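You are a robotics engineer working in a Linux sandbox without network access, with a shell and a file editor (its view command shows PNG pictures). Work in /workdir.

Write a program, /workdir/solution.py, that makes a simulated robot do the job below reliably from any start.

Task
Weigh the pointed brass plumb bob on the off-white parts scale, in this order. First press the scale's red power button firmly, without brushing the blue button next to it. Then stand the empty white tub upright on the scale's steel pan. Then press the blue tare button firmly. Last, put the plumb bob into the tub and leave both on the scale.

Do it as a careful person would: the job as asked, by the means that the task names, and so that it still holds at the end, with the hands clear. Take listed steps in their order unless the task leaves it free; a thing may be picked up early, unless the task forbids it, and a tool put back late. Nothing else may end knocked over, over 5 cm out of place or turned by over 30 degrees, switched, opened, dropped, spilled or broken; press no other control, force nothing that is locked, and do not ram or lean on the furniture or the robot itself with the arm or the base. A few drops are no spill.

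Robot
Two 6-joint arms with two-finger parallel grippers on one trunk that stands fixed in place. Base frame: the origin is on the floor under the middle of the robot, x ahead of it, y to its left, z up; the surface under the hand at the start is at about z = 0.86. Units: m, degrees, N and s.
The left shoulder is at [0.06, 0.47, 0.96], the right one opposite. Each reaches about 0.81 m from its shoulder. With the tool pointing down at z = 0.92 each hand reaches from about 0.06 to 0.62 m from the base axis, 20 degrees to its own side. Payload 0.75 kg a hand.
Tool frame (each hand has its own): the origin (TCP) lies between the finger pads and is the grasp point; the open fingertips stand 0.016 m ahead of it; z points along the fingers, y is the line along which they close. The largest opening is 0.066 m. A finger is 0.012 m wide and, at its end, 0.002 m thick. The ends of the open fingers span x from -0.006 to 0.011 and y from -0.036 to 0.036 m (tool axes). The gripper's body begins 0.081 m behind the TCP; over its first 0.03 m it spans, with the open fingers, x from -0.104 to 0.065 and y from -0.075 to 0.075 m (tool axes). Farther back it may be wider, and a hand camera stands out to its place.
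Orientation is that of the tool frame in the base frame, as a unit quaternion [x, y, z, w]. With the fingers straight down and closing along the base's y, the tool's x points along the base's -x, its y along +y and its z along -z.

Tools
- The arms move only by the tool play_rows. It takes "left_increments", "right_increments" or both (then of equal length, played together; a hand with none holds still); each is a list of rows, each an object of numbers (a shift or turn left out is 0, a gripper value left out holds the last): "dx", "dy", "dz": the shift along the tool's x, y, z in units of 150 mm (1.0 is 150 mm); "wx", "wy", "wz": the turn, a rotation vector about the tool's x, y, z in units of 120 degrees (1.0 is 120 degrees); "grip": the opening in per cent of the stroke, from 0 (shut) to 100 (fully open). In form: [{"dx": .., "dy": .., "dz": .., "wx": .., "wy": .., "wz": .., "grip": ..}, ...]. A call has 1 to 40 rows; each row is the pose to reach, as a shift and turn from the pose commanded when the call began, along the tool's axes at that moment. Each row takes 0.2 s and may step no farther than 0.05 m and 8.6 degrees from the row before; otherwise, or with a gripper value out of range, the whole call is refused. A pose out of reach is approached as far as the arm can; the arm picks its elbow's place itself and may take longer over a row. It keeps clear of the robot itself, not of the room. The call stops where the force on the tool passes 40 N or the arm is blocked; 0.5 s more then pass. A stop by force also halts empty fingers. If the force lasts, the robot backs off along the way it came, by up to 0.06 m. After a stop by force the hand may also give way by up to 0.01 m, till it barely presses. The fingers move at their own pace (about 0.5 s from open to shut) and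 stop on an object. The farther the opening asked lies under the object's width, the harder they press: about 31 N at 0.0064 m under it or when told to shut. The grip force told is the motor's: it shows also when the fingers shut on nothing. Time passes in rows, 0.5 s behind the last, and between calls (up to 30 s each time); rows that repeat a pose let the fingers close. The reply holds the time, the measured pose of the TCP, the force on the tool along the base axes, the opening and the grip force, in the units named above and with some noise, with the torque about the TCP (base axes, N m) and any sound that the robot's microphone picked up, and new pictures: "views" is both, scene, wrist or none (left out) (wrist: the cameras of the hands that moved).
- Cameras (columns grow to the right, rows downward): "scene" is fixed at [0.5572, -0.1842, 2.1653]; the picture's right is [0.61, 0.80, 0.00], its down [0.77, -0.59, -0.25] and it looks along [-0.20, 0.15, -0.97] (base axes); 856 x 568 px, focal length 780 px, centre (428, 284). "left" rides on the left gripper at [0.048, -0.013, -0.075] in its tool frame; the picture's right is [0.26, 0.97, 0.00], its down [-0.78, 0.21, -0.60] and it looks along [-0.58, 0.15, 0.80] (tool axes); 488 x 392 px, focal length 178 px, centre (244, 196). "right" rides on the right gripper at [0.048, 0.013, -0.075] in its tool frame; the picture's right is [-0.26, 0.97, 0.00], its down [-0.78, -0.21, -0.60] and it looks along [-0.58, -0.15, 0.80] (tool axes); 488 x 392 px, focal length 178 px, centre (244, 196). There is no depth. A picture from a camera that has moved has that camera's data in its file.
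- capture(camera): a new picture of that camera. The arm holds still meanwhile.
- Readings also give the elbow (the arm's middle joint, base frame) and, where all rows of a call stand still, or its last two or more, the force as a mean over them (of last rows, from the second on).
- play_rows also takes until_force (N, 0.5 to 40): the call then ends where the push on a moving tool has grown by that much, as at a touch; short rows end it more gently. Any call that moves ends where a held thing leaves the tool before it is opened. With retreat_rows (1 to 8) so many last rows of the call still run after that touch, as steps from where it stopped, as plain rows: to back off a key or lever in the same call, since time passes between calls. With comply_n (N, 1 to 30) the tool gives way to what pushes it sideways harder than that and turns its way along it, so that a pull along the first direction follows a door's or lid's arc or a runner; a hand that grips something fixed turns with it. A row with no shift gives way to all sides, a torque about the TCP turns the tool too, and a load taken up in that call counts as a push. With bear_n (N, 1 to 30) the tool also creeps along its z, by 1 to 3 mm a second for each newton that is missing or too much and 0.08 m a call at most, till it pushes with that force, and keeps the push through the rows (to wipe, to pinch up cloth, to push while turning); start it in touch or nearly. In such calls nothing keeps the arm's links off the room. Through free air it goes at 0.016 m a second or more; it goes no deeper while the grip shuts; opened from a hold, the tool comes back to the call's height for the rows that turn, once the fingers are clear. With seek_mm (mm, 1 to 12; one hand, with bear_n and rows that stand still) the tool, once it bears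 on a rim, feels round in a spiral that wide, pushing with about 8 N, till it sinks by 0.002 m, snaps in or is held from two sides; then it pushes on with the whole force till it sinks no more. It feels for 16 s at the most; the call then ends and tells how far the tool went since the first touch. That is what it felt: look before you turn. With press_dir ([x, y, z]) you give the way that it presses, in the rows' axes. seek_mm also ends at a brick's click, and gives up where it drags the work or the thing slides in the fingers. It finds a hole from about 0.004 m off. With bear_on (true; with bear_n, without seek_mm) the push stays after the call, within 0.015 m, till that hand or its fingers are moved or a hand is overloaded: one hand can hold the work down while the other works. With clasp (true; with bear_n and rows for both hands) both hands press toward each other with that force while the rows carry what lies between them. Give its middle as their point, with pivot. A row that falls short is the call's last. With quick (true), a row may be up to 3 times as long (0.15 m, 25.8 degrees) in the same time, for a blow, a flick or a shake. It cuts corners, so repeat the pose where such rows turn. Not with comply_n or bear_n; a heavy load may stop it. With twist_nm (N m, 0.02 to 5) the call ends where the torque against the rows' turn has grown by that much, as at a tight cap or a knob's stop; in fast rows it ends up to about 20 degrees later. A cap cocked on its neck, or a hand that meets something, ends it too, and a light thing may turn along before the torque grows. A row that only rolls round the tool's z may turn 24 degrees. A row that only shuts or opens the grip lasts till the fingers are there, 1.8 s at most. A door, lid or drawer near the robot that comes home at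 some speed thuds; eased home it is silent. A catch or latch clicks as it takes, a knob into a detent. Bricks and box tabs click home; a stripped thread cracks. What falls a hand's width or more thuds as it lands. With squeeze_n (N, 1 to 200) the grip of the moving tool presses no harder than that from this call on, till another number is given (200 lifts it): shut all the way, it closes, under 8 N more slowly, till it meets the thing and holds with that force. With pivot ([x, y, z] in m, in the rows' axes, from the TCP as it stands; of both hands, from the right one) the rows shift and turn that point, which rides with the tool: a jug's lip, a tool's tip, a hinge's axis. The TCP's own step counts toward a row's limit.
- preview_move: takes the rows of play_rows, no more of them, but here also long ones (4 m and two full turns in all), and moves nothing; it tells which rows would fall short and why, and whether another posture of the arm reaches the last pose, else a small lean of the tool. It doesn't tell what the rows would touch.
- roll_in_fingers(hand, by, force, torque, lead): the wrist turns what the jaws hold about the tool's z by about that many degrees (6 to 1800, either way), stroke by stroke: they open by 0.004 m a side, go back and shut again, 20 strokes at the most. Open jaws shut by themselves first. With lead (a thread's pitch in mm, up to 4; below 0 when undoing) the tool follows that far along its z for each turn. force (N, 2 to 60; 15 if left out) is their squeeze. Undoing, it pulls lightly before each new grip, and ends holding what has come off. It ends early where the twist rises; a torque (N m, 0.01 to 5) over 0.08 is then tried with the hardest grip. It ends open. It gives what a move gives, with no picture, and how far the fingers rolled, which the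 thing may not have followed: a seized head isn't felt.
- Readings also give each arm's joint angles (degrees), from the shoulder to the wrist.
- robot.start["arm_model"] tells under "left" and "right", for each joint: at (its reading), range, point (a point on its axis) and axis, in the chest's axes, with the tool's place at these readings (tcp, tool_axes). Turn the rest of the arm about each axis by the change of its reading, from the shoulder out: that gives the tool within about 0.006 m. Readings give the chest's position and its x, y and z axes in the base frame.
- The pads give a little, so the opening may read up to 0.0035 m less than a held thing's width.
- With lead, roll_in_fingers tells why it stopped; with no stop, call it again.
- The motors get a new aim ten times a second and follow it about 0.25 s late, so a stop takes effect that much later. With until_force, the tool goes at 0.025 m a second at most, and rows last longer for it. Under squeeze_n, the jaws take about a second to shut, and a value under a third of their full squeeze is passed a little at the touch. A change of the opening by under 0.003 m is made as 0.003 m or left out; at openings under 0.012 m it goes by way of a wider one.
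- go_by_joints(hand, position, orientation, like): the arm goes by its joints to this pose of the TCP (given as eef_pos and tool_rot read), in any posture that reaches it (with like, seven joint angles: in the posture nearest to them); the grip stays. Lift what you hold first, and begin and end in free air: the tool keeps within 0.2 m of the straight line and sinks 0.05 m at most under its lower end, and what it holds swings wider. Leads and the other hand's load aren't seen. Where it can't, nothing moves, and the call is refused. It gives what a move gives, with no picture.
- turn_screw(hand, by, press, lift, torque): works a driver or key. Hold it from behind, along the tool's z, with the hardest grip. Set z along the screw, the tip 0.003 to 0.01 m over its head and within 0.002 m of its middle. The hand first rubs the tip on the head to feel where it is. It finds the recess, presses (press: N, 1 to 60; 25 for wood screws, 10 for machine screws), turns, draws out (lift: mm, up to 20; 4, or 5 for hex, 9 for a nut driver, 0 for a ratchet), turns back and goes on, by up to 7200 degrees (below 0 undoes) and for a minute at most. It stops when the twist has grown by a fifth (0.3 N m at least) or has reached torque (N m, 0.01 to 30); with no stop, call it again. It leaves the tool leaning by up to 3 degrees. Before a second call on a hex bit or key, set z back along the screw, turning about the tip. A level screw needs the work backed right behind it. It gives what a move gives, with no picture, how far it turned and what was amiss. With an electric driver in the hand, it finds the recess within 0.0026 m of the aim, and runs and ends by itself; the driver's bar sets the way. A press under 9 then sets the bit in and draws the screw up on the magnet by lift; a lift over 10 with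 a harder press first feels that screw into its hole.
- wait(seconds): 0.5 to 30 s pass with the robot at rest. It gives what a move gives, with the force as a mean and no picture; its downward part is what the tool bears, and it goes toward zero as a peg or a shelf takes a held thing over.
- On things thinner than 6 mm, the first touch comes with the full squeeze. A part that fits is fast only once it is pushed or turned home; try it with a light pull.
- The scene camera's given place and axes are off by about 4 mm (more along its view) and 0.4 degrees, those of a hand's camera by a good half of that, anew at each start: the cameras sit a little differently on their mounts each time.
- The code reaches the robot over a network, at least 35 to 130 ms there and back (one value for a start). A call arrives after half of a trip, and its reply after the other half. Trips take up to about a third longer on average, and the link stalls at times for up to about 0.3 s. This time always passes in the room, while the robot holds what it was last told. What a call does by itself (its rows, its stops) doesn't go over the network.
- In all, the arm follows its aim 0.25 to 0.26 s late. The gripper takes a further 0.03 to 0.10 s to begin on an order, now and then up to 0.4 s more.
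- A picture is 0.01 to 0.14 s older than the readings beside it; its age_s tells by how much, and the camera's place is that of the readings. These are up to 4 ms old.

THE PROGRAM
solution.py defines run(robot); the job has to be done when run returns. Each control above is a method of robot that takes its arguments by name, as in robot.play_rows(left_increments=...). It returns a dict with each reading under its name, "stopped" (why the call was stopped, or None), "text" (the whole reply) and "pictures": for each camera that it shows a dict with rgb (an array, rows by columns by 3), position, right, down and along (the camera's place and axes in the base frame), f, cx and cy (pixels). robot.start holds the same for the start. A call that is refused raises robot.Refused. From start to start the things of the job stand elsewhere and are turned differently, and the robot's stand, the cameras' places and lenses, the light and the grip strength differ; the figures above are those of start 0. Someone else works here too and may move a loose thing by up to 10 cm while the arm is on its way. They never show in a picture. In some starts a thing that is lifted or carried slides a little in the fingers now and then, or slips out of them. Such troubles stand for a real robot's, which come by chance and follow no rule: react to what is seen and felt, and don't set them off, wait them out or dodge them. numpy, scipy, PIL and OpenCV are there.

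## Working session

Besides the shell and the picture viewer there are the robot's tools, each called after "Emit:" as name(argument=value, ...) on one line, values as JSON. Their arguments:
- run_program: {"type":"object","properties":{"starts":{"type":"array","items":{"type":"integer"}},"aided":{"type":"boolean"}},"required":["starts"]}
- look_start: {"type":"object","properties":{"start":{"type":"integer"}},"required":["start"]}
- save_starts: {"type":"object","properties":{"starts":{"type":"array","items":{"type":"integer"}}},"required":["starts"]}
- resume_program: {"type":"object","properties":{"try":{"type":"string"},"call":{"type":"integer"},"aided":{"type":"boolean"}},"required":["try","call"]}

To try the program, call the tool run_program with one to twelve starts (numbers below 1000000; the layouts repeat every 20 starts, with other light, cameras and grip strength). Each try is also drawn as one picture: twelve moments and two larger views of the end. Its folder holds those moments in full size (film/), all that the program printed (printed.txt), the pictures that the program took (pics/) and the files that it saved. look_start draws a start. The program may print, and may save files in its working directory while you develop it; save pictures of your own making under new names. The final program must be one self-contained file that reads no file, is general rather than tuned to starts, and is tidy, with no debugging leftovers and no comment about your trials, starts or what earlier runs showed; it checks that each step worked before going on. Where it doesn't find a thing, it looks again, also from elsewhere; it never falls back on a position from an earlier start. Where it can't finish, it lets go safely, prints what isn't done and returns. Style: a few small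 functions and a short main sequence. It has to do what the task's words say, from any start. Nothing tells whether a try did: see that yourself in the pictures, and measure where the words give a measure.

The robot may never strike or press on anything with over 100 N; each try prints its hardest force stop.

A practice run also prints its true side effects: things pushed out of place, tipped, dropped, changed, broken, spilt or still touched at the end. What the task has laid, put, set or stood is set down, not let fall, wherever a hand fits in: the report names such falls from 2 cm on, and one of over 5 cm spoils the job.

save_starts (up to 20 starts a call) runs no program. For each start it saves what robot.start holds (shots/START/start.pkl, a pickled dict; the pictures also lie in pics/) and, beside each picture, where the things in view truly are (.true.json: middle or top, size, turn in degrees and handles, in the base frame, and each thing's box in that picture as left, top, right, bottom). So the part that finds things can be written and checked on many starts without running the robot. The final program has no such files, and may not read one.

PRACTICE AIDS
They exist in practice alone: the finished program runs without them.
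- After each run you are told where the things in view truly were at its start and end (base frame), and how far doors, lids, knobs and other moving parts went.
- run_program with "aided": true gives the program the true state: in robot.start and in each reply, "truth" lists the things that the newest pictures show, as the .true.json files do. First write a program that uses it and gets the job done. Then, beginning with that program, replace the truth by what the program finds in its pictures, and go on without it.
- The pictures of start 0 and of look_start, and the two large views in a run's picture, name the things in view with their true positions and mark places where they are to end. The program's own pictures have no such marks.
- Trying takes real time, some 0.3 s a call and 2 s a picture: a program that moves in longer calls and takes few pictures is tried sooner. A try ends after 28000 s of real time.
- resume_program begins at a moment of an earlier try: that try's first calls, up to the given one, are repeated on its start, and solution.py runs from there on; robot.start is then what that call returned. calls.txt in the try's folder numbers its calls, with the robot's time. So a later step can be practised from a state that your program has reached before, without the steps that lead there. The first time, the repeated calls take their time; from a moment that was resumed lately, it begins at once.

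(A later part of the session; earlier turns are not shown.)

```bash
cd /workdir; ls runs/003_start0 runs/003_start0/pics; cut -c1-220 runs/003_start0/printed.txt | head -24; cat runs/003_start0/calls.txt | cut -c1-150 | tail -12
cat > dev/mont.py <<'E'
import sys, glob
from PIL import Image, ImageDraw
def mont(files,out,cols=3,scale=1.0):
    ims=[Image.open(f).convert('RGB') for f in files]
    w=int(488*scale);h=int(392*scale)
    W=Image.new('RGB',(w*cols,h*((len(ims)+cols-1)//cols)))
    for i,(im,f) in enumerate(zip(ims,files)):
        k=min(w/im.width,h/im.height); im=im.resize((int(im.width*k),int(im.height*k)),Image.LANCZOS)
        ImageDraw.Draw(im).text((3,3),f.split('/')[-1],fill=(255,0,255))
        W.paste(im,((i%cols)*w,(i//cols)*h))
    W.save(out)
if __name__=='__main__':
    mont(sys.argv[3:],'/workdir/pics/v.png',int(sys.argv[1]),float(sys.argv[2]))
E
python3 dev/mont.py 3 1 $(ls runs/003_start0/pics/*.png | grep -v 000_)
```

```text
runs/003_start0:
calls.txt
film
film.png
log.pkl
pics
printed.txt
solution.py

runs/003_start0/pics:
000_left.json
000_left.png
000_right.json
000_right.png
000_scene.json
000_scene.png
007_scene.json
007_scene.png
012_right.json
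012_right.png
013_scene.json
013_scene.png
016_right.json
016_right.png
020_right.json
020_right.png
023_right.json
023_right.png
026_right.json
026_right.png
027_scene.json
027_scene.png
<class 'list'> [{'name': 'scale power button', 'centre': [0.3, 0.015, 0.908], 'handles': [[0.3, 0.015, 0.911]], 'moves': 'slides', 'axis': [0.0, 0.0, -1.0], 'now': -0.0, 'shut_open': [0.0, 0.003]}, {'name': 'weighing tub
 left t 3.2 err mm [ 3.2 -1.  -2.8] deg [-0.6  0.3 -0.2] F [12.5 -2.2  8. ] w 0.066 0.1 None
 left t 5.8 err mm [-6.3 -1.4 -3.6] deg [-1.6 -0.5 -0.5] F [ -6.3 -11.   -8.6] w 0.066 0.1 None
 right t 8.7 err mm [ 1.2  0.8 -1.7] deg [0.5 0.8 0. ] F [11.5  1.5  9.2] w 0.066 0.1 None
 right t 11.3 err mm [-3.6  3.3 -5.7] deg [ 1.4 -0.6  0.6] F [-5.4 10.9 -8.2] w 0.066 0.0 None
 right t 14.0 err mm [ 1.5 -6.1 -1.4] deg [-0.9  0.2 -0.8] F [-9.7 -1.  -9.2] w 0.066 0.0 None
 right t 17.9 err mm [ 1.1237 -1.0763 -5.891 ] deg [-0.9 -0.2 -0.4] F [-11.5 -25.3 -12.2] w 0.0 23.9 None
 right t 18.8 err mm [ 1.3237  1.0237 -1.191 ] deg [-0.4 -0.2  0.1] F [-11.2 -24.8 -12.7] w 0.0 23.6 None
 right t 20.1 err mm [  0.3237   1.4237 -14.691 ] deg [-1.3  0.5  0.9] F [11.5 26.5  4.3] w 0.0 23.6 None
 right t 20.9 err mm [ 0.0237  0.3237 -0.491 ] deg [ 0.2  0.  -0.1] F [10.6 20.3  2.6] w 0.0 23.3 None
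 right t 22.1 err mm [-0.9763 -0.6763  5.809 ] deg [0.5 0.  0. ] F [ 9.9 20.4  4.6] w 0.0 23.6 None
 right t 22.9 err mm [ 0.1237 -0.3763  5.509 ] deg [ 0.5 -0.4 -0. ] F [-0.6 -1.  -0.7] w 0.0 23.6 None
 right t 23.7 err mm [-0.0763 -0.3763  5.509 ] deg [ 0.6 -0.3 -0.1] F [ -6.  -13.7  -3.2] w 0.0 23.5 None
 right t 26.6 err mm [-0.3763  0.2237 31.909 ] deg [ 0.6 -0.3 -0.1] F [ -6.4 -15.6  -4.3] w 0.0 23.9 stopped in row 11 (right hand): the force on the tool changed by as much as was asked; the commanded pose now lies on t
time: 26.6
left_eef_pos: [0.2139, 0.7216, 1.1177]
left_tool_rot: [-0.422, 0.907, -0.012, 0.0]
left_force: [1.9, 1.7, 2.3]
left_moment: [-0.25, 0.23, 0.0]
left_width: 0.066
left_finger_force: 0.2
left_joint angles: [-59.3, -10.8, 0.0, 90.9, 1.1, 100.7, -9.2]
left_elbow: [0.0611, 0.4719, 1.266]
right_eef_pos: [0.2994, 0.015, 0.9291]
12 20.9 s play_rows
13 21.0 s capture
14 22.1 s play_rows
15 22.9 s play_rows
16 23.7 s play_rows
17 23.8 s capture
18 26.6 s play_rows
19 26.7 s capture
20 27.7 s play_rows
21 28.6 s play_rows
22 28.7 s capture
23 28.8 s capture
```

View /workdir/pics/v.png

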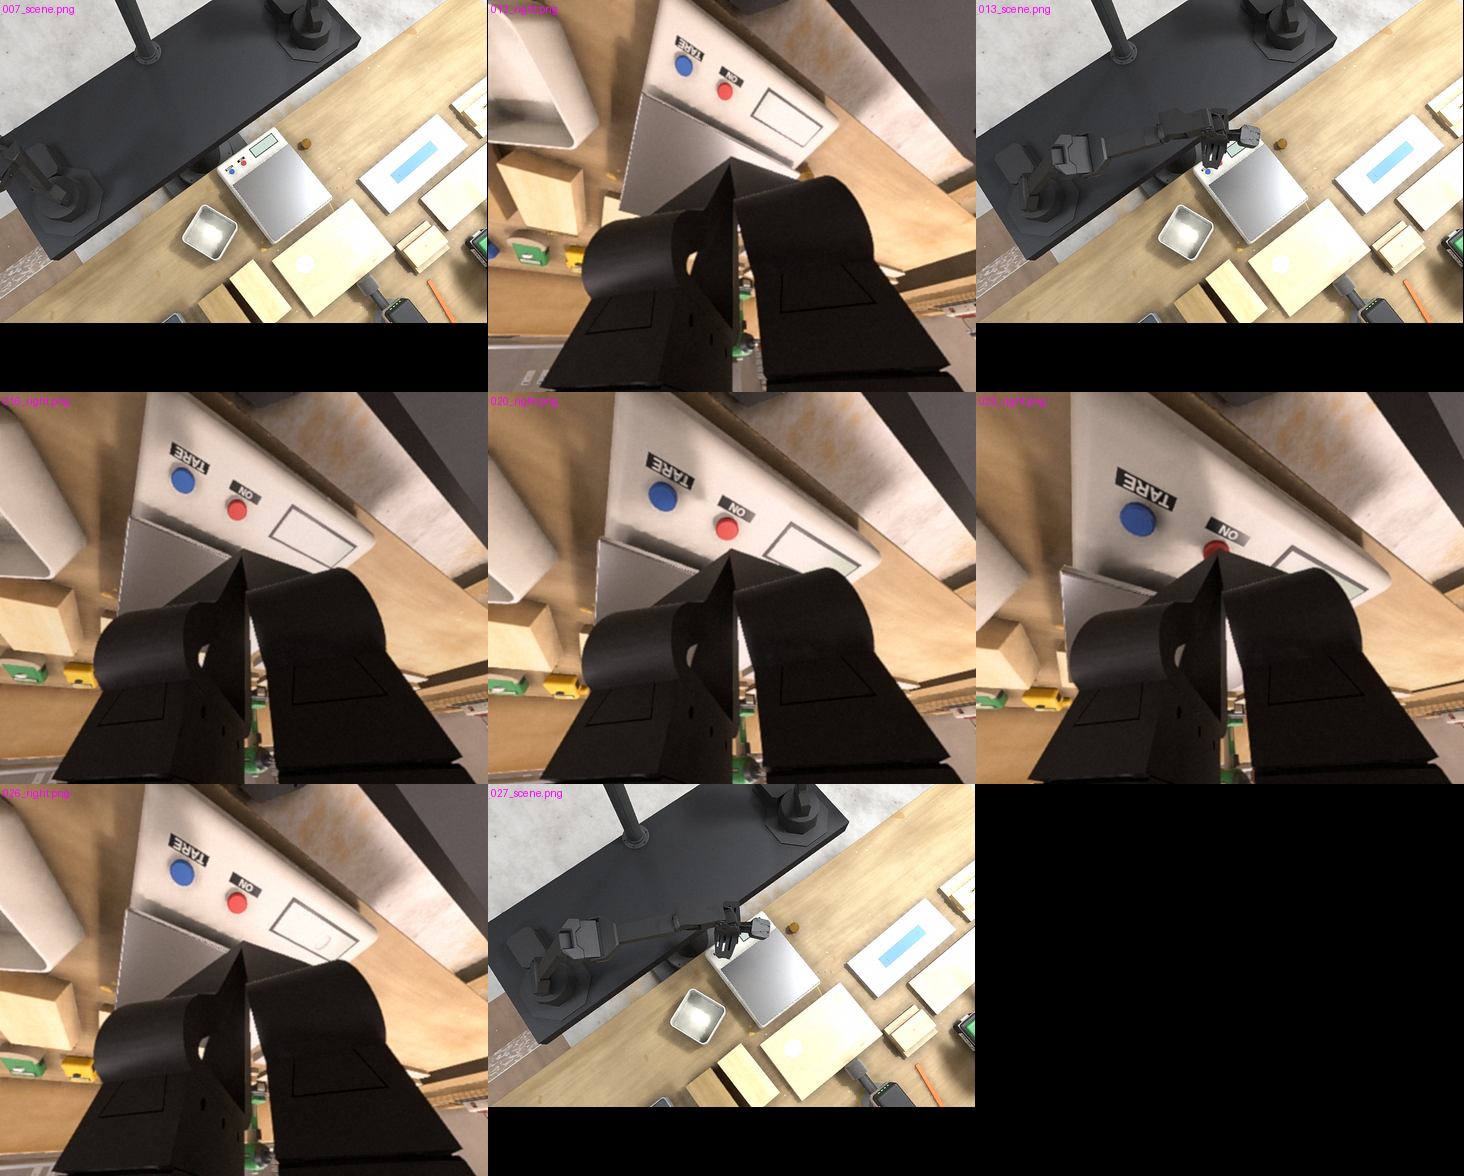

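```bash
cd /workdir; python3 -c "
from PIL import Image
W=Image.new('RGB',(1400,500))
W.paste(Image.open('runs/003_start0/pics/016_right.png').crop((250,90,390,190)).resize((700,500),Image.BICUBIC),(0,0))
W.paste(Image.open('runs/003_start0/pics/026_right.png').crop((250,90,390,190)).resize((700,500),Image.BICUBIC),(700,0))
W.save('pics/v.png')
import pickle
L=pickle.load(open('runs/003_start0/log.pkl','rb'))
print([k for k in L[-5]]); print([k for k in L[-1]]); print(L[-1]['text']); print([ (r.get('heard'),r.get('time')) for r in L])
"
```

```text
['stopped', 'text', 'taken', 'truth', 'pictures', 'arm_pos', 'arm_rot']
['stopped', 'text', 'taken', 'truth', 'pictures', 'arm_pos', 'arm_rot']
taken
[(None, 0.0), (None, 0.0), (None, 3.2), (None, 5.8), (None, 8.7), (None, 11.3), (None, None), (None, 14.0), (None, 17.9), (None, 18.8), (None, None), (None, None), (None, 20.1), (None, 20.9), (None, None), (None, 22.1), (None, 22.9), (None, 23.7), (None, None), ('click', 26.6), (None, None), (None, 27.7), (None, 28.6), (None, None), (None, None)]
```

View /workdir/pics/v.png

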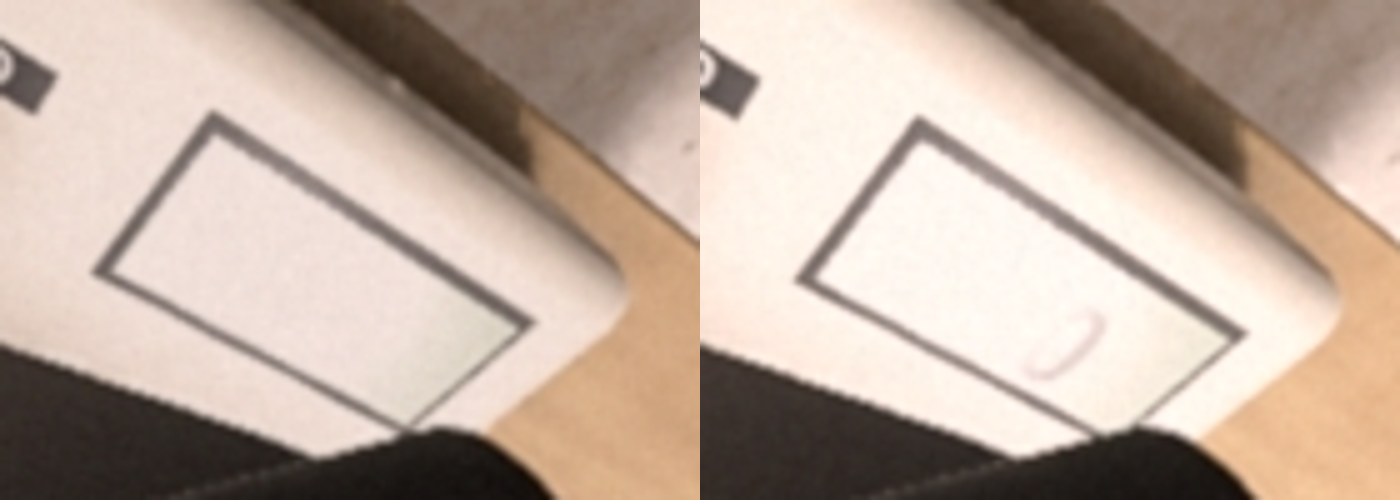

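```bash
cd /workdir; cat > dev/fk.py <<'E'
import pickle, numpy as np
from scipy.spatial.transform import Rotation as Rot
np.set_printoptions(precision=4, suppress=True, linewidth=160)
def fk(m,q,chest):
    p=np.array(m['tcp']); R=np.array(m['tool_axes']).T
    for j in range(6,-1,-1):
        a=np.array(m['axis'][j])
        if not a.any(): continue
        r=Rot.from_rotvec(a/np.linalg.norm(a)*(q[j]-m['at'][j]),degrees=True); o=np.array(m['point'][j])
        p=o+r.apply(p-o); R=r.as_matrix()@R
    return p+chest,Rot.from_matrix(R)
if __name__=='__main__':
    s=pickle.load(open('shots/0/start.pkl','rb'))
    L=pickle.load(open('runs/003_start0/log.pkl','rb'))
    m=s['arm_model']['right']
    P=np.array(m['point']); print(np.linalg.norm(P[3]-P[1]),np.linalg.norm(P[5]-P[3]),np.linalg.norm(m['tcp']-P[5]))
    for r in L:
        if 'time' in r:
            p,R=fk(m,r['right_joint angles'],np.array([0,0,.96]))
            print(r['right_joint angles'],(p-r['right_eef_pos'])*1000,(R*Rot.from_quat(r['right_tool_rot']).inv()).as_rotvec(degrees=True).round(2), r['right_force'], r['right_moment'])
E
python3 dev/fk.py
```

```text
0.3058930205153429 0.29995698024883505 0.19971464643335504
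[59.7, 11.7, 0.0, 58.6, 0.0, 110.4, 59.5] [-0.1642  0.4444 -0.1324] [-0.03 -0.04  0.04] [0.1, 0.1, 0.5] [-0.03, 0.03, 0.0]
[59.7, 11.7, 0.0, 58.6, 0.0, 110.4, 59.5] [-0.1642  0.4444 -0.1324] [-0.03 -0.04  0.04] [0.1, 0.1, 0.5] [-0.03, 0.03, 0.0]
[59.7, 11.7, 0.0, 58.6, 0.0, 110.4, 59.5] [-0.0642  0.3444 -0.2324] [-0.03 -0.04  0.04] [0.2, -1.7, -1.7] [0.15, 0.0, 0.05]
[59.7, 11.7, 0.0, 58.6, 0.0, 110.4, 59.5] [-0.0642  0.3444 -0.2324] [-0.03 -0.04  0.04] [-1.6, -1.2, -1.5] [0.14, 0.01, 0.03]
[4.5, -20.6, 0.0, 99.8, 0.6, 101.6, 4.5] [ 0.0388  0.2649 -0.0316] [ 0.06 -0.    0.07] [11.5, 1.5, 9.2] [-0.15, 0.43, -0.04]
[-58.5, -11.4, 0.0, 92.2, 1.3, 100.1, -8.9] [ 0.0905 -0.0326 -0.1576] [ 0.05 -0.02  0.01] [-5.4, 10.9, -8.2] [0.26, 0.3, 0.04]
[4.0, -21.0, 0.0, 100.1, -0.9, 101.2, 4.6] [-0.1914 -0.0886 -0.1755] [ 0.01 -0.04 -0.01] [-9.7, -1.0, -9.2] [0.1, 0.3, 0.07]
[65.0, 34.0, 0.0, 43.9, -4.0, 93.5, 19.7] [ 0.0288  0.1189 -0.0527] [ 0.01 -0.    0.02] [-11.5, -25.3, -12.2] [0.38, -0.03, 0.02]
[65.0, 34.3, 0.0, 42.5, -3.8, 94.0, 19.2] [0.0087 0.0681 0.0022] [ 0.09 -0.07  0.09] [-11.2, -24.8, -12.7] [0.33, -0.3, -0.05]
[65.0, 33.4, 0.0, 58.1, -3.4, 80.6, 19.3] [-0.3483  0.3462 -0.1993] [-0.09  0.05  0.05] [11.5, 26.5, 4.3] [-0.37, 0.03, 0.04]
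[64.9, 31.6, 0.0, 58.5, -3.3, 80.3, 20.3] [0.0611 0.2773 0.4551] [ 0.09 -0.01  0.  ] [10.6, 20.3, 2.6] [0.05, 0.1, 0.03]
[64.9, 31.5, 0.0, 64.3, -3.3, 74.5, 20.5] [ 0.1715 -0.0269 -0.2213] [-0.05  0.02 -0.03] [9.9, 20.4, 4.6] [-0.35, 0.23, -0.03]
[64.9, 31.5, 0.0, 64.4, -3.6, 74.1, 20.5] [ 0.3783  0.1471 -0.2032] [ 0.07 -0.01  0.05] [-0.6, -1.0, -0.7] [0.09, 0.08, 0.02]
[64.9, 31.5, 0.0, 64.4, -3.5, 74.2, 20.7] [ 0.1342 -0.0265 -0.2841] [-0.07  0.1  -0.07] [-6.0, -13.7, -3.2] [0.31, -0.28, 0.08]
[65.0, 32.5, 0.0, 68.2, -3.6, 69.4, 20.9] [-0.2822  0.0502 -0.1927] [-0.07  0.08  0.15] [-6.4, -15.6, -4.3] [0.42, -0.11, 0.04]
[64.9, 32.5, 0.0, 57.2, -3.3, 81.8, 20.2] [-0.0215 -0.0085 -0.048 ] [ 0.03 -0.03 -0.06] [-9.0, -18.5, -7.5] [0.24, -0.21, -0.03]
[64.9, 32.5, 0.0, 57.5, -3.3, 81.1, 20.1] [-0.5536  0.0535 -0.4079] [-0.08 -0.03  0.16] [8.3, 18.4, 6.6] [-0.34, 0.22, 0.01]
```

```bash
cd /workdir; cat > dev/lib.py <<'E'
import pickle
import numpy as np
from scipy.spatial.transform import Rotation as Rot
np.set_printoptions(precision=4, suppress=True, linewidth=160)
SH = {"left": np.array([0.06, 0.47, 0.96]), "right": np.array([0.06, -0.47, 0.96])}
UP = np.array([0, 0, 1.0])
LOG = []
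TRUTH = {}

def tool_rot(heading, lean=0.0):
    return Rot.from_euler("ZY", [heading, 180 - lean], degrees=True)

def note(r):
    for t in r.get("truth") or []: TRUTH[t["name"]] = t

class Arm:
    def __init__(s, robot, side):
        s.robot, s.side = robot, side
        s.cpos = s.crot = None
        s.take(robot.start)
        s.cpos, s.crot = s.pos, s.rot
    def take(s, r):
        s.r = r; note(r)
        s.pos = np.array(r[s.side + "_eef_pos"]); s.rot = Rot.from_quat(r[s.side + "_tool_rot"])
        s.force = np.array(r[s.side + "_force"]); s.width = r[s.side + "_width"]
        LOG.append(dict({k: v for k, v in r.items()}, side=s.side, cpos=s.cpos, crot=None if s.crot is None else s.crot.as_quat()))
        return r
    def cmd(s, pos, rot=None, grip=None, step=0.03, tag="", **kw):
        rot = s.crot if rot is None else rot
        pos = np.asarray(pos, float); p0 = s.cpos
        d = s.crot.inv().apply(pos - s.cpos); w = (s.crot.inv() * rot).as_rotvec(degrees=True)
        n = int(max(1, np.ceil(np.linalg.norm(d) / step), np.ceil(np.linalg.norm(w) / 7)))
        out = []
        for k in range(1, n + 1):
            row = dict(zip(("dx", "dy", "dz", "wx", "wy", "wz"), map(float, np.r_[d / 0.15, w / 120] * k / n)))
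            if grip is not None: row["grip"] = grip
            out.append(row)
        s.cpos, s.crot = pos, rot
        r = s.take(s.robot.play_rows(**{s.side + "_increments": out}, **kw))
        if r["stopped"]:
            u = (pos - p0) / max(np.linalg.norm(pos - p0), 1e-9)
            s.cpos = p0 + u * ((s.pos - p0) @ u)
        print(tag, s.side[0], "t", r["time"], "pos", s.pos, "lag", ((s.pos - s.cpos) * 1000).round(1), (s.rot * rot.inv()).as_rotvec(degrees=True).round(1), "F", s.force, "w", s.width, r[s.side + "_finger_force"], r.get("heard") or "", (r["stopped"] or "")[:70])
        return r
    def go(s, pos, rot=None, tries=1, **kw):
        r = s.cmd(pos, rot, **kw)
        for _ in range(tries - 1):
            r = s.cmd(s.cpos + (pos - s.pos), rot)
        return r
    def grip(s, g, **kw):
        return s.cmd(s.cpos, grip=g, tag="grip", **kw)
    def cap(s, cam=None):
        r = s.robot.capture(camera=cam or s.side); note(r); LOG.append(dict(r, arm_pos=s.pos, arm_rot=s.rot.as_quat()))
        return r["pictures"][cam or s.side]

def dump():
    pickle.dump(LOG, open("log.pkl", "wb"))

def heading_to(side, p):
    d = np.asarray(p) - SH[side]
    return np.degrees(np.arctan2(d[1], d[0]))

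def lean_for(side, p, heading, least=0, reach=0.565):
    for lean in range(least, 50):
        if np.linalg.norm(p - tool_rot(heading, lean).apply([0, 0, 0.2]) - SH[side]) < reach: break
    return lean
E
cat > dev/exp2.py <<'E'
def run(robot):
    try: main(robot)
    finally: dump()
def park(A):
    s = 1 if A.side == "left" else -1
    A.go([0.30, s*0.45, 1.12], tool_rot(0)); A.go([0.25, s*0.66, 1.12], tool_rot(s*45))
def press(A, name, force):
    b = np.array(TRUTH[name]["handles"][0])
    h = heading_to(A.side, b); rot = tool_rot(h, lean_for(A.side, b + [0,0,.08], h, 12))
    tip = lambda p: p - rot.apply([0.0025, 0, 0.016])
    A.go([0.30, SH[A.side][1], 1.12], tool_rot(0))
    A.go(tip(b + [0, 0, 0.12]), rot, grip=0)
    A.go(tip(b + [0, 0, 0.05]), rot); A.cap()
    A.go(tip(b + [0, 0, 0.02]), rot, tries=2); A.cap()
    A.cmd(A.cpos - [0,0,.06], step=0.005, until_force=force, tag="press"); print(TRUTH[name]["now"])
    A.cap(); print(TRUTH[name]["now"])
    for i in range(3):
        A.cmd(A.cpos - [0,0,.006], step=0.006, tag="more"); A.cap(); print(TRUTH[name]["now"])
    A.go(tip(b + [0, 0, 0.12]), rot); A.cap()
    park(A); A.cap("scene")
def main(robot):
    L, R = Arm(robot, "left"), Arm(robot, "right")
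    park(L); park(R); R.cap("scene")
    press(R, "scale power button", 15)
    tub = TRUTH["weighing tub"]; c = np.array(tub["centre"]); pan = np.array(TRUTH["scale"]["top"])
    rad = heading_to("right", c)
    h = (tub["yaw"] - rad + 65) % 90 - 65 + rad
    hp = heading_to("right", pan) - 20
    off = lambda hh, z: np.array([np.sin(np.radians(hh)), -np.cos(np.radians(hh)), 0]) * 0.058 + [0, 0, z]
    lean = lean_for("right", pan + off(hp, 0.07), hp, 15)
    print("tub heading", h, rad, "place", hp, "lean", lean)
    rot = tool_rot(h, lean); g = c + off(h, 0.015); back = -rot.apply([0, 0, 1])
    R.go([0.30, -0.45, 1.12], tool_rot(0))
    R.go(g + back * 0.16, rot, grip=100); R.cap()
    R.go(g + back * 0.10, rot); R.cap()
    R.go(g + back * 0.06, rot); R.cap()
    R.go(g, rot, tries=2, step=0.015); R.cap()
    R.grip(0, squeeze_n=20); R.cap()
    R.cmd(R.cpos + [0, 0, 0.1], step=0.02); R.cap(); R.cap("scene"); print(TRUTH["weighing tub"])
    rot = tool_rot(hp, lean); p = pan + off(hp, 0.045)
    R.go(p + [0, 0, 0.03], rot, step=0.02); R.cap(); R.cap("scene"); print(TRUTH["weighing tub"])
    R.cmd(R.cpos - [0, 0, 0.06], step=0.005, until_force=4, tag="down"); R.cap(); print(TRUTH["weighing tub"], TRUTH["scale pan"]["now"])
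    R.grip(40); R.cap(); print(TRUTH["weighing tub"], TRUTH["scale pan"]["now"])
    R.cmd(R.cpos - rot.apply([0, 0, 0.1]), step=0.02); R.cap()
    park(R); R.cap("scene")
    press(L, "scale tare button", 25)
    c = np.array(TRUTH["plumb bob"]["centre"]); t = np.array(TRUTH["weighing tub"]["centre"])
    h = heading_to("left", c); hp = heading_to("left", t)
    lean = max(lean_for("left", t + [0,0,.08], hp, 5), lean_for("left", c + [0,0,.08], h, 5)); print("bob lean", lean)
    rot = tool_rot(h, lean); g = c + [0, 0, -0.004]; back = -rot.apply([0, 0, 1])
    L.go([0.30, 0.45, 1.12], tool_rot(0))
    L.go(g + back * 0.16, rot, grip=100); L.cap()
    L.go(g + back * 0.10, rot); L.cap()
    L.go(g + back * 0.06, rot); L.cap()
    L.go(g, rot, tries=2, step=0.015); L.cap()
    L.grip(0); L.cap()
    L.cmd(L.cpos + [0, 0, 0.15], step=0.02); L.cap(); print(TRUTH["plumb bob"])
    rot = tool_rot(hp, lean)
    L.go(t + [0, 0, 0.075], rot, step=0.02); L.cap(); L.cap("scene"); print(TRUTH["plumb bob"])
    L.go(t + [0, 0, 0.015], rot, step=0.02); L.cap()
    L.cmd(L.cpos - [0, 0, 0.05], step=0.005, until_force=4, tag="down"); L.cap(); print(TRUTH["plumb bob"], TRUTH["scale pan"]["now"])
    L.grip(65); L.cap(); print(TRUTH["plumb bob"], TRUTH["scale pan"]["now"])
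    L.cmd(L.cpos + [0, 0, 0.1], step=0.02); L.cap()
    park(L); L.cap("scene")
E
cat dev/lib.py dev/exp2.py > solution.py
```

```text
(no output)
```

Emit:
run_program(starts=[1], aided=true)

```text
start 1: the program ran to its end; ended at 109 s after 100 calls; force stops 0; side effects: none; picture: runs/004_start1/film.png
truly, at the start (base frame, m): scale power button middle [0.3, 0.065, 0.908], slid to -0.0 (shut 0.0, open 0.003); weighing tub middle [0.324, -0.197, 0.89], turned -167.0 degrees; scale top [0.435, 0.1, 0.924], turned -90.0 degrees; scale tare button middle [0.3, 0.022, 0.908], slid to -0.0 (shut 0.0, open 0.003); plumb bob middle [0.382, 0.297, 0.885], turned -139.0 degrees; scale pan middle [0.435, 0.1, 0.921], slid to -0.0 (shut -0.002, open 0.01); parts scale middle [0.4, 0.1, 0.882], turned -90.0 degrees; pine offcut middle [0.62, -0.12, 0.879], turned -88.0 degrees; subfloor sample middle [0.62, -0.23, 0.879], turned -90.0 degrees
truly, at the end (base frame, m): scale power button middle [0.302, 0.061, 0.908], slid to -0.0 (shut 0.0, open 0.003); weighing tub middle [0.444, 0.099, 0.953], turned -145.0 degrees; scale top [0.436, 0.097, 0.924], turned -89.0 degrees; scale tare button middle [0.302, 0.018, 0.908], slid to -0.0 (shut 0.0, open 0.003); plumb bob middle [0.44, 0.098, 0.952], turned -153.0 degrees; tags bin middle [0.61, -0.58, 0.88], turned 0.0 degrees
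truly, parts that move: scale power button slides from 0 (shut) to 3 (open) mm: -0 at the start, -0 to 3 on the way, -0 at the end; scale tare button slides from 0 (shut) to 3 (open) mm: -0 at the start, -0 to 3 on the way, -0 at the end; scale pan slides from -2 (shut) to 10 (open) mm: -0 at the start, -0 to 0.6 on the way, 0.4 at the end
[ -3.7   1.9 -23.6] [-3.2 -0.2 -0.5] F [ 1.9 -0.8 -8.2] w 0.0 17.3  
 l t 81.0 pos [0.2431 0.6594 1.0883] lag [ -6.9  -0.6 -31.7] [-4.  -1.5 -0.5] F [-6.3 -8.1 -6.3] w 0.0 17.0  
bob lean 11
 l t 83.3 pos [0.2905 0.4558 1.1021] lag [ -9.5   5.8 -17.9] [-3.4 -1.1  0.1] F [-8.6  1.1 -7.5] w 0.0 17.2  
 l t 85.1 pos [0.3509 0.3118 1.0328] lag [-4.2  0.4 -5.3] [-2.9 -1.3  0.2] F [-1.3  2.6  2.3] w 0.066 0.0  
 l t 86.3 pos [0.3636 0.3025 0.9763] lag [-1.6 -3.5 -2.9] [-2.9 -1.7  0.1] F [1.5 0.1 6.3] w 0.066 0.0  
 l t 87.4 pos [0.3726 0.2972 0.937 ] lag [ 0.7 -5.2 -2.9] [-2.9 -1.7 -0. ] F [ 1.9 -0.1  6.5] w 0.066 0.1  
 l t 89.0 pos [0.3845 0.2885 0.8793] lag [ 2.5 -8.5 -1.7] [-2.9 -1.7 -0. ] F [ 2.2 -0.1  6.9] w 0.066 0.1  
 l t 89.8 pos [0.3833 0.2898 0.8792] lag [  3.8 -15.7  -3.5] [-3.2 -2.1 -1.2] F [ 13.2 -10.6   5.5] w 0.0653 0.1  
grip l t 91.3 pos [0.3845 0.2976 0.8783] lag [ 5.  -7.9 -4.4] [-2.9 -2.3 -0.4] F [ 7.1 -1.2  2.3] w 0.0289 21.7  
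 l t 93.5 pos [0.3743 0.3038 1.0119] lag [ -5.2  -1.7 -20.8] [-2.1  0.3 -0.4] F [  0.9  -1.8 -10.6] w 0.0289 21.1  
{'name': 'plumb bob', 'centre': [0.371, 0.305, 1.02], 'size': [0.03, 0.03, 0.05], 'yaw': -137.0, 'tilt': 4, 'foot_top_z': [0.994, 1.046]}
 l t 96.4 pos [0.4401 0.1    1.0296] lag [-2.9  2.   0.6] [-2.2 -1.   0.3] F [-16.   16.1 -11. ] w 0.0289 22.5  
{'name': 'plumb bob', 'centre': [0.438, 0.102, 1.038], 'size': [0.03, 0.03, 0.05], 'yaw': -153.0, 'tilt': 2, 'foot_top_z': [1.012, 1.063]}
 l t 97.7 pos [0.4422 0.0955 0.9756] lag [-0.8 -2.5  6.6] [-2.6 -1.5  0.1] F [ 3.6 -1.5  4.8] w 0.0289 22.0  
down l t 100.2 pos [0.4421 0.0944 0.9451] lag [-0.9 -3.6  0. ] [-2.5 -1.5 -0. ] F [-9.3  9.4 -4.4] w 0.0289 20.8  stopped in row 10 (left hand): the force on the tool changed by as muc
{'name': 'plumb bob', 'centre': [0.44, 0.097, 0.953], 'size': [0.03, 0.03, 0.05], 'yaw': -153.0, 'tilt': 1, 'foot_top_z': [0.927, 0.978]} 0.0006
grip l t 101.6 pos [0.4417 0.0941 0.9453] lag [-1.3 -3.9  0.2] [-2.4 -1.4 -0.2] F [-0.9  1.7  0.2] w 0.0428 0.1  
{'name': 'plumb bob', 'centre': [0.44, 0.098, 0.952], 'size': [0.03, 0.03, 0.05], 'yaw': -153.0, 'tilt': 0, 'foot_top_z': [0.927, 0.977]} 0.0005
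 l t 103.5 pos [0.4389 0.0957 1.032 ] lag [ -4.1  -2.3 -13.1] [-1.3 -0.1 -0.3] F [-3.   1.6 -8.5] w 0.043 0.1  
 l t 106.7 pos [0.2987 0.4533 1.1029] lag [ -1.3   3.3 -17.1] [-3.1 -1.  -0.3] F [10.  -1.1  5.5] w 0.043 0.1  
 l t 108.8 pos [0.2455 0.6591 1.0885] lag [ -4.5  -0.9 -31.5] [-4.2 -1.3 -0.8] F [-6.6 -8.2 -6.6] w 0.043 0.0
```

```bash
cd /workdir; cut -c1-190 runs/004_start1/printed.txt | sed -n '5,60p'; ls runs/004_start1/pics | grep png | tr '\n' ' '
```

```text
 r t 12.4 pos [ 0.2972 -0.4729  1.1164] lag [-2.8 -2.9 -3.6] [ 1.   0.6 -0.3] F [-2.5 -0.2 -5.9] w 0.066 0.1  
 r t 16.6 pos [0.2988 0.0586 1.0498] lag [ 0.1 -3.6  2.9] [ 0.1 -0.2 -0.3] F [-11.8 -27.4 -11.5] w 0.0 16.3  
 r t 17.7 pos [0.2995 0.0612 0.9663] lag [  0.8  -1.  -10.6] [-0.9  0.4 -0.2] F [ 8.3 20.1  4.6] w 0.0 15.5  
 r t 18.7 pos [0.2998 0.0614 0.9445] lag [ 1.1 -0.8 -2.4] [-0.3  0.  -0.1] F [ 5.7 14.5  4.7] w 0.0 16.4  
 r t 19.5 pos [0.2994 0.061  0.9438] lag [ 1.8 -1.9 -5.5] [-0.4  0.1 -0. ] F [-0.6 -2.4 -2.5] w 0.0 15.9  
press r t 22.1 pos [0.3003 0.0655 0.9256] lag [2.7 2.6 0. ] [ 1.6 -0.8  0. ] F [3.7 7.3 1.9] w 0.0 15.5 click stopped in row 10 (right hand): the force on the tool changed by as mu
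0.0029
0.0029
more r t 23.1 pos [0.3004 0.0658 0.9258] lag [2.8 2.9 6.2] [ 1.7 -0.9  0. ] F [-1.4 -2.   4.2] w 0.0 15.7  
0.0027
more r t 24.1 pos [0.3009 0.0663 0.9257] lag [ 3.3  3.4 12.1] [ 2.1 -1.   0. ] F [ 4.6 10.9 11.2] w 0.0 16.2  
0.003
more r t 25.1 pos [0.3016 0.0682 0.9253] lag [ 4.   5.3 17.7] [ 2.7 -1.3  0.1] F [ 3.2  9.  14.1] w 0.0 16.1  
0.003
 r t 26.8 pos [0.299  0.0613 1.0285] lag [  0.3  -0.9 -18.4] [-0.3 -0.1  0. ] F [-2.2 -5.5 -9.3] w 0.0 16.7  
 r t 31.0 pos [ 0.2992 -0.4547  1.1021] lag [ -0.8  -4.7 -17.9] [2.9 0.  0.2] F [ 2.7  1.1 -5.2] w 0.0 15.9  
 r t 33.1 pos [ 0.2453 -0.6605  1.0953] lag [ -4.7  -0.5 -24.7] [ 3.3 -0.7  0.4] F [-7.9  8.2 -8.6] w 0.0 15.7  
tub heading 12.999999999999986 45.96017456666634 place 36.659292653522996 lean 43
 r t 35.4 pos [ 0.295  -0.4563  1.1073] lag [ -5.   -6.3 -12.7] [ 2.9 -0.5 -0.3] F [-11.   -0.3 -10.3] w 0.0 16.1  
 r t 37.4 pos [ 0.2318 -0.2813  1.0191] lag [ 1.1 -3.2 -2.9] [ 2.9 -0.5 -0.9] F [-2.2 -1.1  7.1] w 0.0656 0.1  
 r t 38.6 pos [ 0.2708 -0.2679  0.9767] lag [ 0.2  1.  -1.4] [ 2.9 -1.  -0.2] F [-0.8  1.8  7.9] w 0.0656 0.0  
 r t 39.6 pos [ 0.2986 -0.2602  0.9488] lag [ 1.4  2.5 -0.1] [ 2.9 -1.  -0.3] F [-1.   2.5  6.8] w 0.0656 0.1  
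 r t 41.0 pos [ 0.3372 -0.2511  0.9058] lag [0.2 2.4 0.8] [ 3.2 -1.  -0.7] F [-11.   -8.2   8.4] w 0.0655 0.0  
 r t 41.8 pos [ 0.3382 -0.2508  0.9063] lag [1.3 5.1 2.1] [ 3.4 -1.1 -0.5] F [-5.8 -0.9  8.1] w 0.0658 0.2  
grip r t 43.0 pos [ 0.3403 -0.2513  0.9068] lag [3.4 4.6 2.6] [ 3.3 -1.3 -0.3] F [-1.8 -0.4 10.6] w 0.0034 22.1  
 r t 44.6 pos [ 0.3346 -0.2576  0.9891] lag [ -2.3  -1.7 -15.1] [ 1.2  0.3 -0.1] F [  1.2   0.1 -10.5] w 0.002 21.6  
{'name': 'weighing tub', 'centre': [0.329, -0.192, 0.973], 'size': [0.12, 0.12, 0.06], 'yaw': -163.0, 'tilt': 2, 'foot_top_z': [0.94, 1.005]}
 r t 48.7 pos [0.4711 0.0494 1.0053] lag [ 1.5 -4.1  6.3] [ 1.8 -0.7 -0.1] F [-14.9 -22.9  -6.7] w 0.002 21.7  
{'name': 'weighing tub', 'centre': [0.441, 0.109, 0.988], 'size': [0.12, 0.12, 0.06], 'yaw': -140.0, 'tilt': 3, 'foot_top_z': [0.954, 1.023]}
down r t 50.0 pos [0.4713 0.0502 1.0052] lag [ 1.7 -3.3  0. ] [ 1.7 -0.6 -0.2] F [-12.2 -18.5  -8.1] w 0.002 22.0  stopped in row 3 (right hand): the force on the tool changed by as muc
{'name': 'weighing tub', 'centre': [0.441, 0.109, 0.987], 'size': [0.12, 0.12, 0.06], 'yaw': -140.0, 'tilt': 3, 'foot_top_z': [0.953, 1.022]} -0.0
grip r t 51.0 pos [0.4711 0.0502 1.0117] lag [ 1.5 -3.3  6.5] [ 1.7 -0.7 -0.4] F [-13.7 -20.9  -6.1] w 0.026 0.1  
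{'name': 'weighing tub', 'centre': [0.442, 0.1, 0.954], 'size': [0.12, 0.12, 0.06], 'yaw': -146.0, 'tilt': 0, 'foot_top_z': [0.924, 0.984]} 0.0001
 r t 52.8 pos [0.4201 0.0136 1.0667] lag [  5.2   0.8 -11.6] [ 0.5 -0.  -0.4] F [12.2 19.1  3.1] w 0.026 0.0  
 r t 56.6 pos [ 0.3007 -0.4512  1.1049] lag [  0.7  -1.2 -15.1] [ 2.7 -0.1  0.2] F [10.7  1.   3.8] w 0.026 0.1  
 r t 58.8 pos [ 0.2474 -0.6617  1.0965] lag [ -2.6  -1.7 -23.5] [ 3.5 -0.6  0.4] F [-7.6  8.8 -8.4] w 0.026 0.0  
 l t 60.9 pos [0.2968 0.473  1.1201] lag [-3.2  3.   0.1] [-0.8  0.2  0.1] F [-9.3  0.5 -9.9] w 0.066 0.0  
 l t 64.7 pos [0.2961 0.0241 1.0477] lag [-3.5  1.3  0.5] [-0.  -0.2  0.1] F [-9.1 17.9 -8.8] w 0.0 17.8  
 l t 65.8 pos [0.2974 0.0223 0.9833] lag [-2.2 -0.5  6.1] [-0.3 -0.5 -0.2] F [ 2.4 -2.   5.2] w 0.0 17.1  
 l t 66.8 pos [0.2974 0.0219 0.9535] lag [-2.2 -0.9  6.3] [-0.3 -0.5 -0.2] F [ 1.7 -2.2  6.5] w 0.0 17.4  
 l t 67.6 pos [0.2974 0.0225 0.9463] lag [-4.4 -1.2  5.5] [-0.3 -0.5 -0.2] F [ 0.9 -2.9  6.5] w 0.0 17.4  
press l t 70.5 pos [0.3001 0.0187 0.9254] lag [-1.7 -5.   0. ] [-2.3 -1.5 -0.2] F [-3.2  6.8 -2.5] w 0.0 17.6 click stopped in row 12 (left hand): the force on the tool changed by as muc
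0.0028
0.0028
more l t 71.6 pos [0.3001 0.0187 0.9256] lag [-1.7 -5.   6.2] [-2.3 -1.5 -0.2] F [-3.5  7.3  4.1] w 0.0 17.5  
0.0026
more l t 72.6 pos [0.301  0.0165 0.9252] lag [-0.8 -7.2 11.8] [-2.9 -1.8 -0.2] F [ 1.6 -2.5 12.7] w 0.0 17.5  
0.003
more l t 73.6 pos [0.3018 0.0153 0.9248] lag [ 0.  -8.4 17.4] [-3.3 -2.1 -0.1] F [ 1.4 -3.4 19.9] w 0.0 16.9  
0.003
 l t 75.2 pos [0.2958 0.0218 1.0305] lag [ -3.8  -1.  -16.7] [-0.5 -0.6 -0.2] F [ 0.1  0.8 -8. ] w 0.0 17.0  
 l t 78.9 pos [0.2963 0.4519 1.0964] lag [ -3.7   1.9 -23.6] [-3.2 -0.2 -0.5] F [ 1.9 -0.8 -8.2] w 0.0 17.3  
 l t 81.0 pos [0.2431 0.6594 1.0883] lag [ -6.9  -0.6 -31.7] [-4.  -1.5 -0.5] F [-6.3 -8.1 -6.3] w 0.0 17.0  
bob lean 11
 l t 83.3 pos [0.2905 0.4558 1.1021] lag [ -9.5   5.8 -17.9] [-3.4 -1.1  0.1] F [-8.6  1.1 -7.5] w 0.0 17.2  
 l t 85.1 pos [0.3509 0.3118 1.0328] lag [-4.2  0.4 -5.3] [-2.9 -1.3  0.2] F [-1.3  2.6  2.3] w 0.066 0.0  
000_left.png 000_right.png 000_scene.png 007_scene.png 012_right.png 015_right.png 018_right.png 020_right.png 022_right.png 024_right.png 026_right.png 030_scene.png 033_right.png 036_right.png 038_right.png 041_right.png 043_right.png 046_right.png 047_scene.png 049_right.png 050_scene.png 052_right.png 054_right.png 056_right.png 060_scene.png 065_left.png 068_left.png 071_left.png 073_left.png 075_left.png 077_left.png 079_left.png 083_scene.png 086_left.png 089_left.png 091_left.png 094_left.png 096_left.png 099_left.png 101_left.png 103_scene.png 105_left.png 107_left.png 110_left.png 112_left.png 116_scene.png 
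```

```bash
cd /workdir/runs/004_start1/pics; python3 ../../../dev/mont.py 4 0.9 033_right.png 036_right.png 038_right.png 041_right.png 043_right.png 046_right.png 049_right.png 056_right.png 086_left.png 089_left.png 091_left.png 094_left.png 099_left.png 101_left.png 107_left.png 112_left.png
cd /workdir; cat > dev/rect.py <<'E'
import json, numpy as np, cv2
from PIL import Image
def load(f):
    p=json.load(open(f[:-4]+'.json')); p={k:(np.array(v) if isinstance(v,list) else v) for k,v in p.items()}; p['rgb']=np.array(Image.open(f).convert('RGB')); return p
def proj(p,P):
    d=np.asarray(P)-p['position']; z=d@p['along']
    return np.stack([p['cx']+p['f']*(d@p['right'])/z,p['cy']+p['f']*(d@p['down'])/z],-1)
def top(p,x0,x1,y0,y1,z,res):
    X,Y=np.meshgrid(np.arange(x1,x0,-res),np.arange(y1,y0,-res),indexing='ij')
    uv=proj(p,np.stack([X,Y,X*0+z],-1)).astype(np.float32)-0.5
    return cv2.remap(p['rgb'],uv[...,0],uv[...,1],cv2.INTER_CUBIC)
E
python3 -c "
import sys; sys.path.insert(0,'dev')
from rect import *
ims=[top(load(f'runs/004_start1/pics/{n}_scene.png'),0.255,0.345,-0.015,0.215,0.905,0.0004) for n in ['007','030','060','083','116']]
ims.append(top(load(f'runs/004_start1/pics/079_left.png'),0.255,0.345,-0.015,0.215,0.905,0.0004))
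Image.fromarray(np.vstack([np.hstack(ims[i:i+2]) for i in (0,2,4)])).save('pics/v2.png')"
```

```text
(no output)
```

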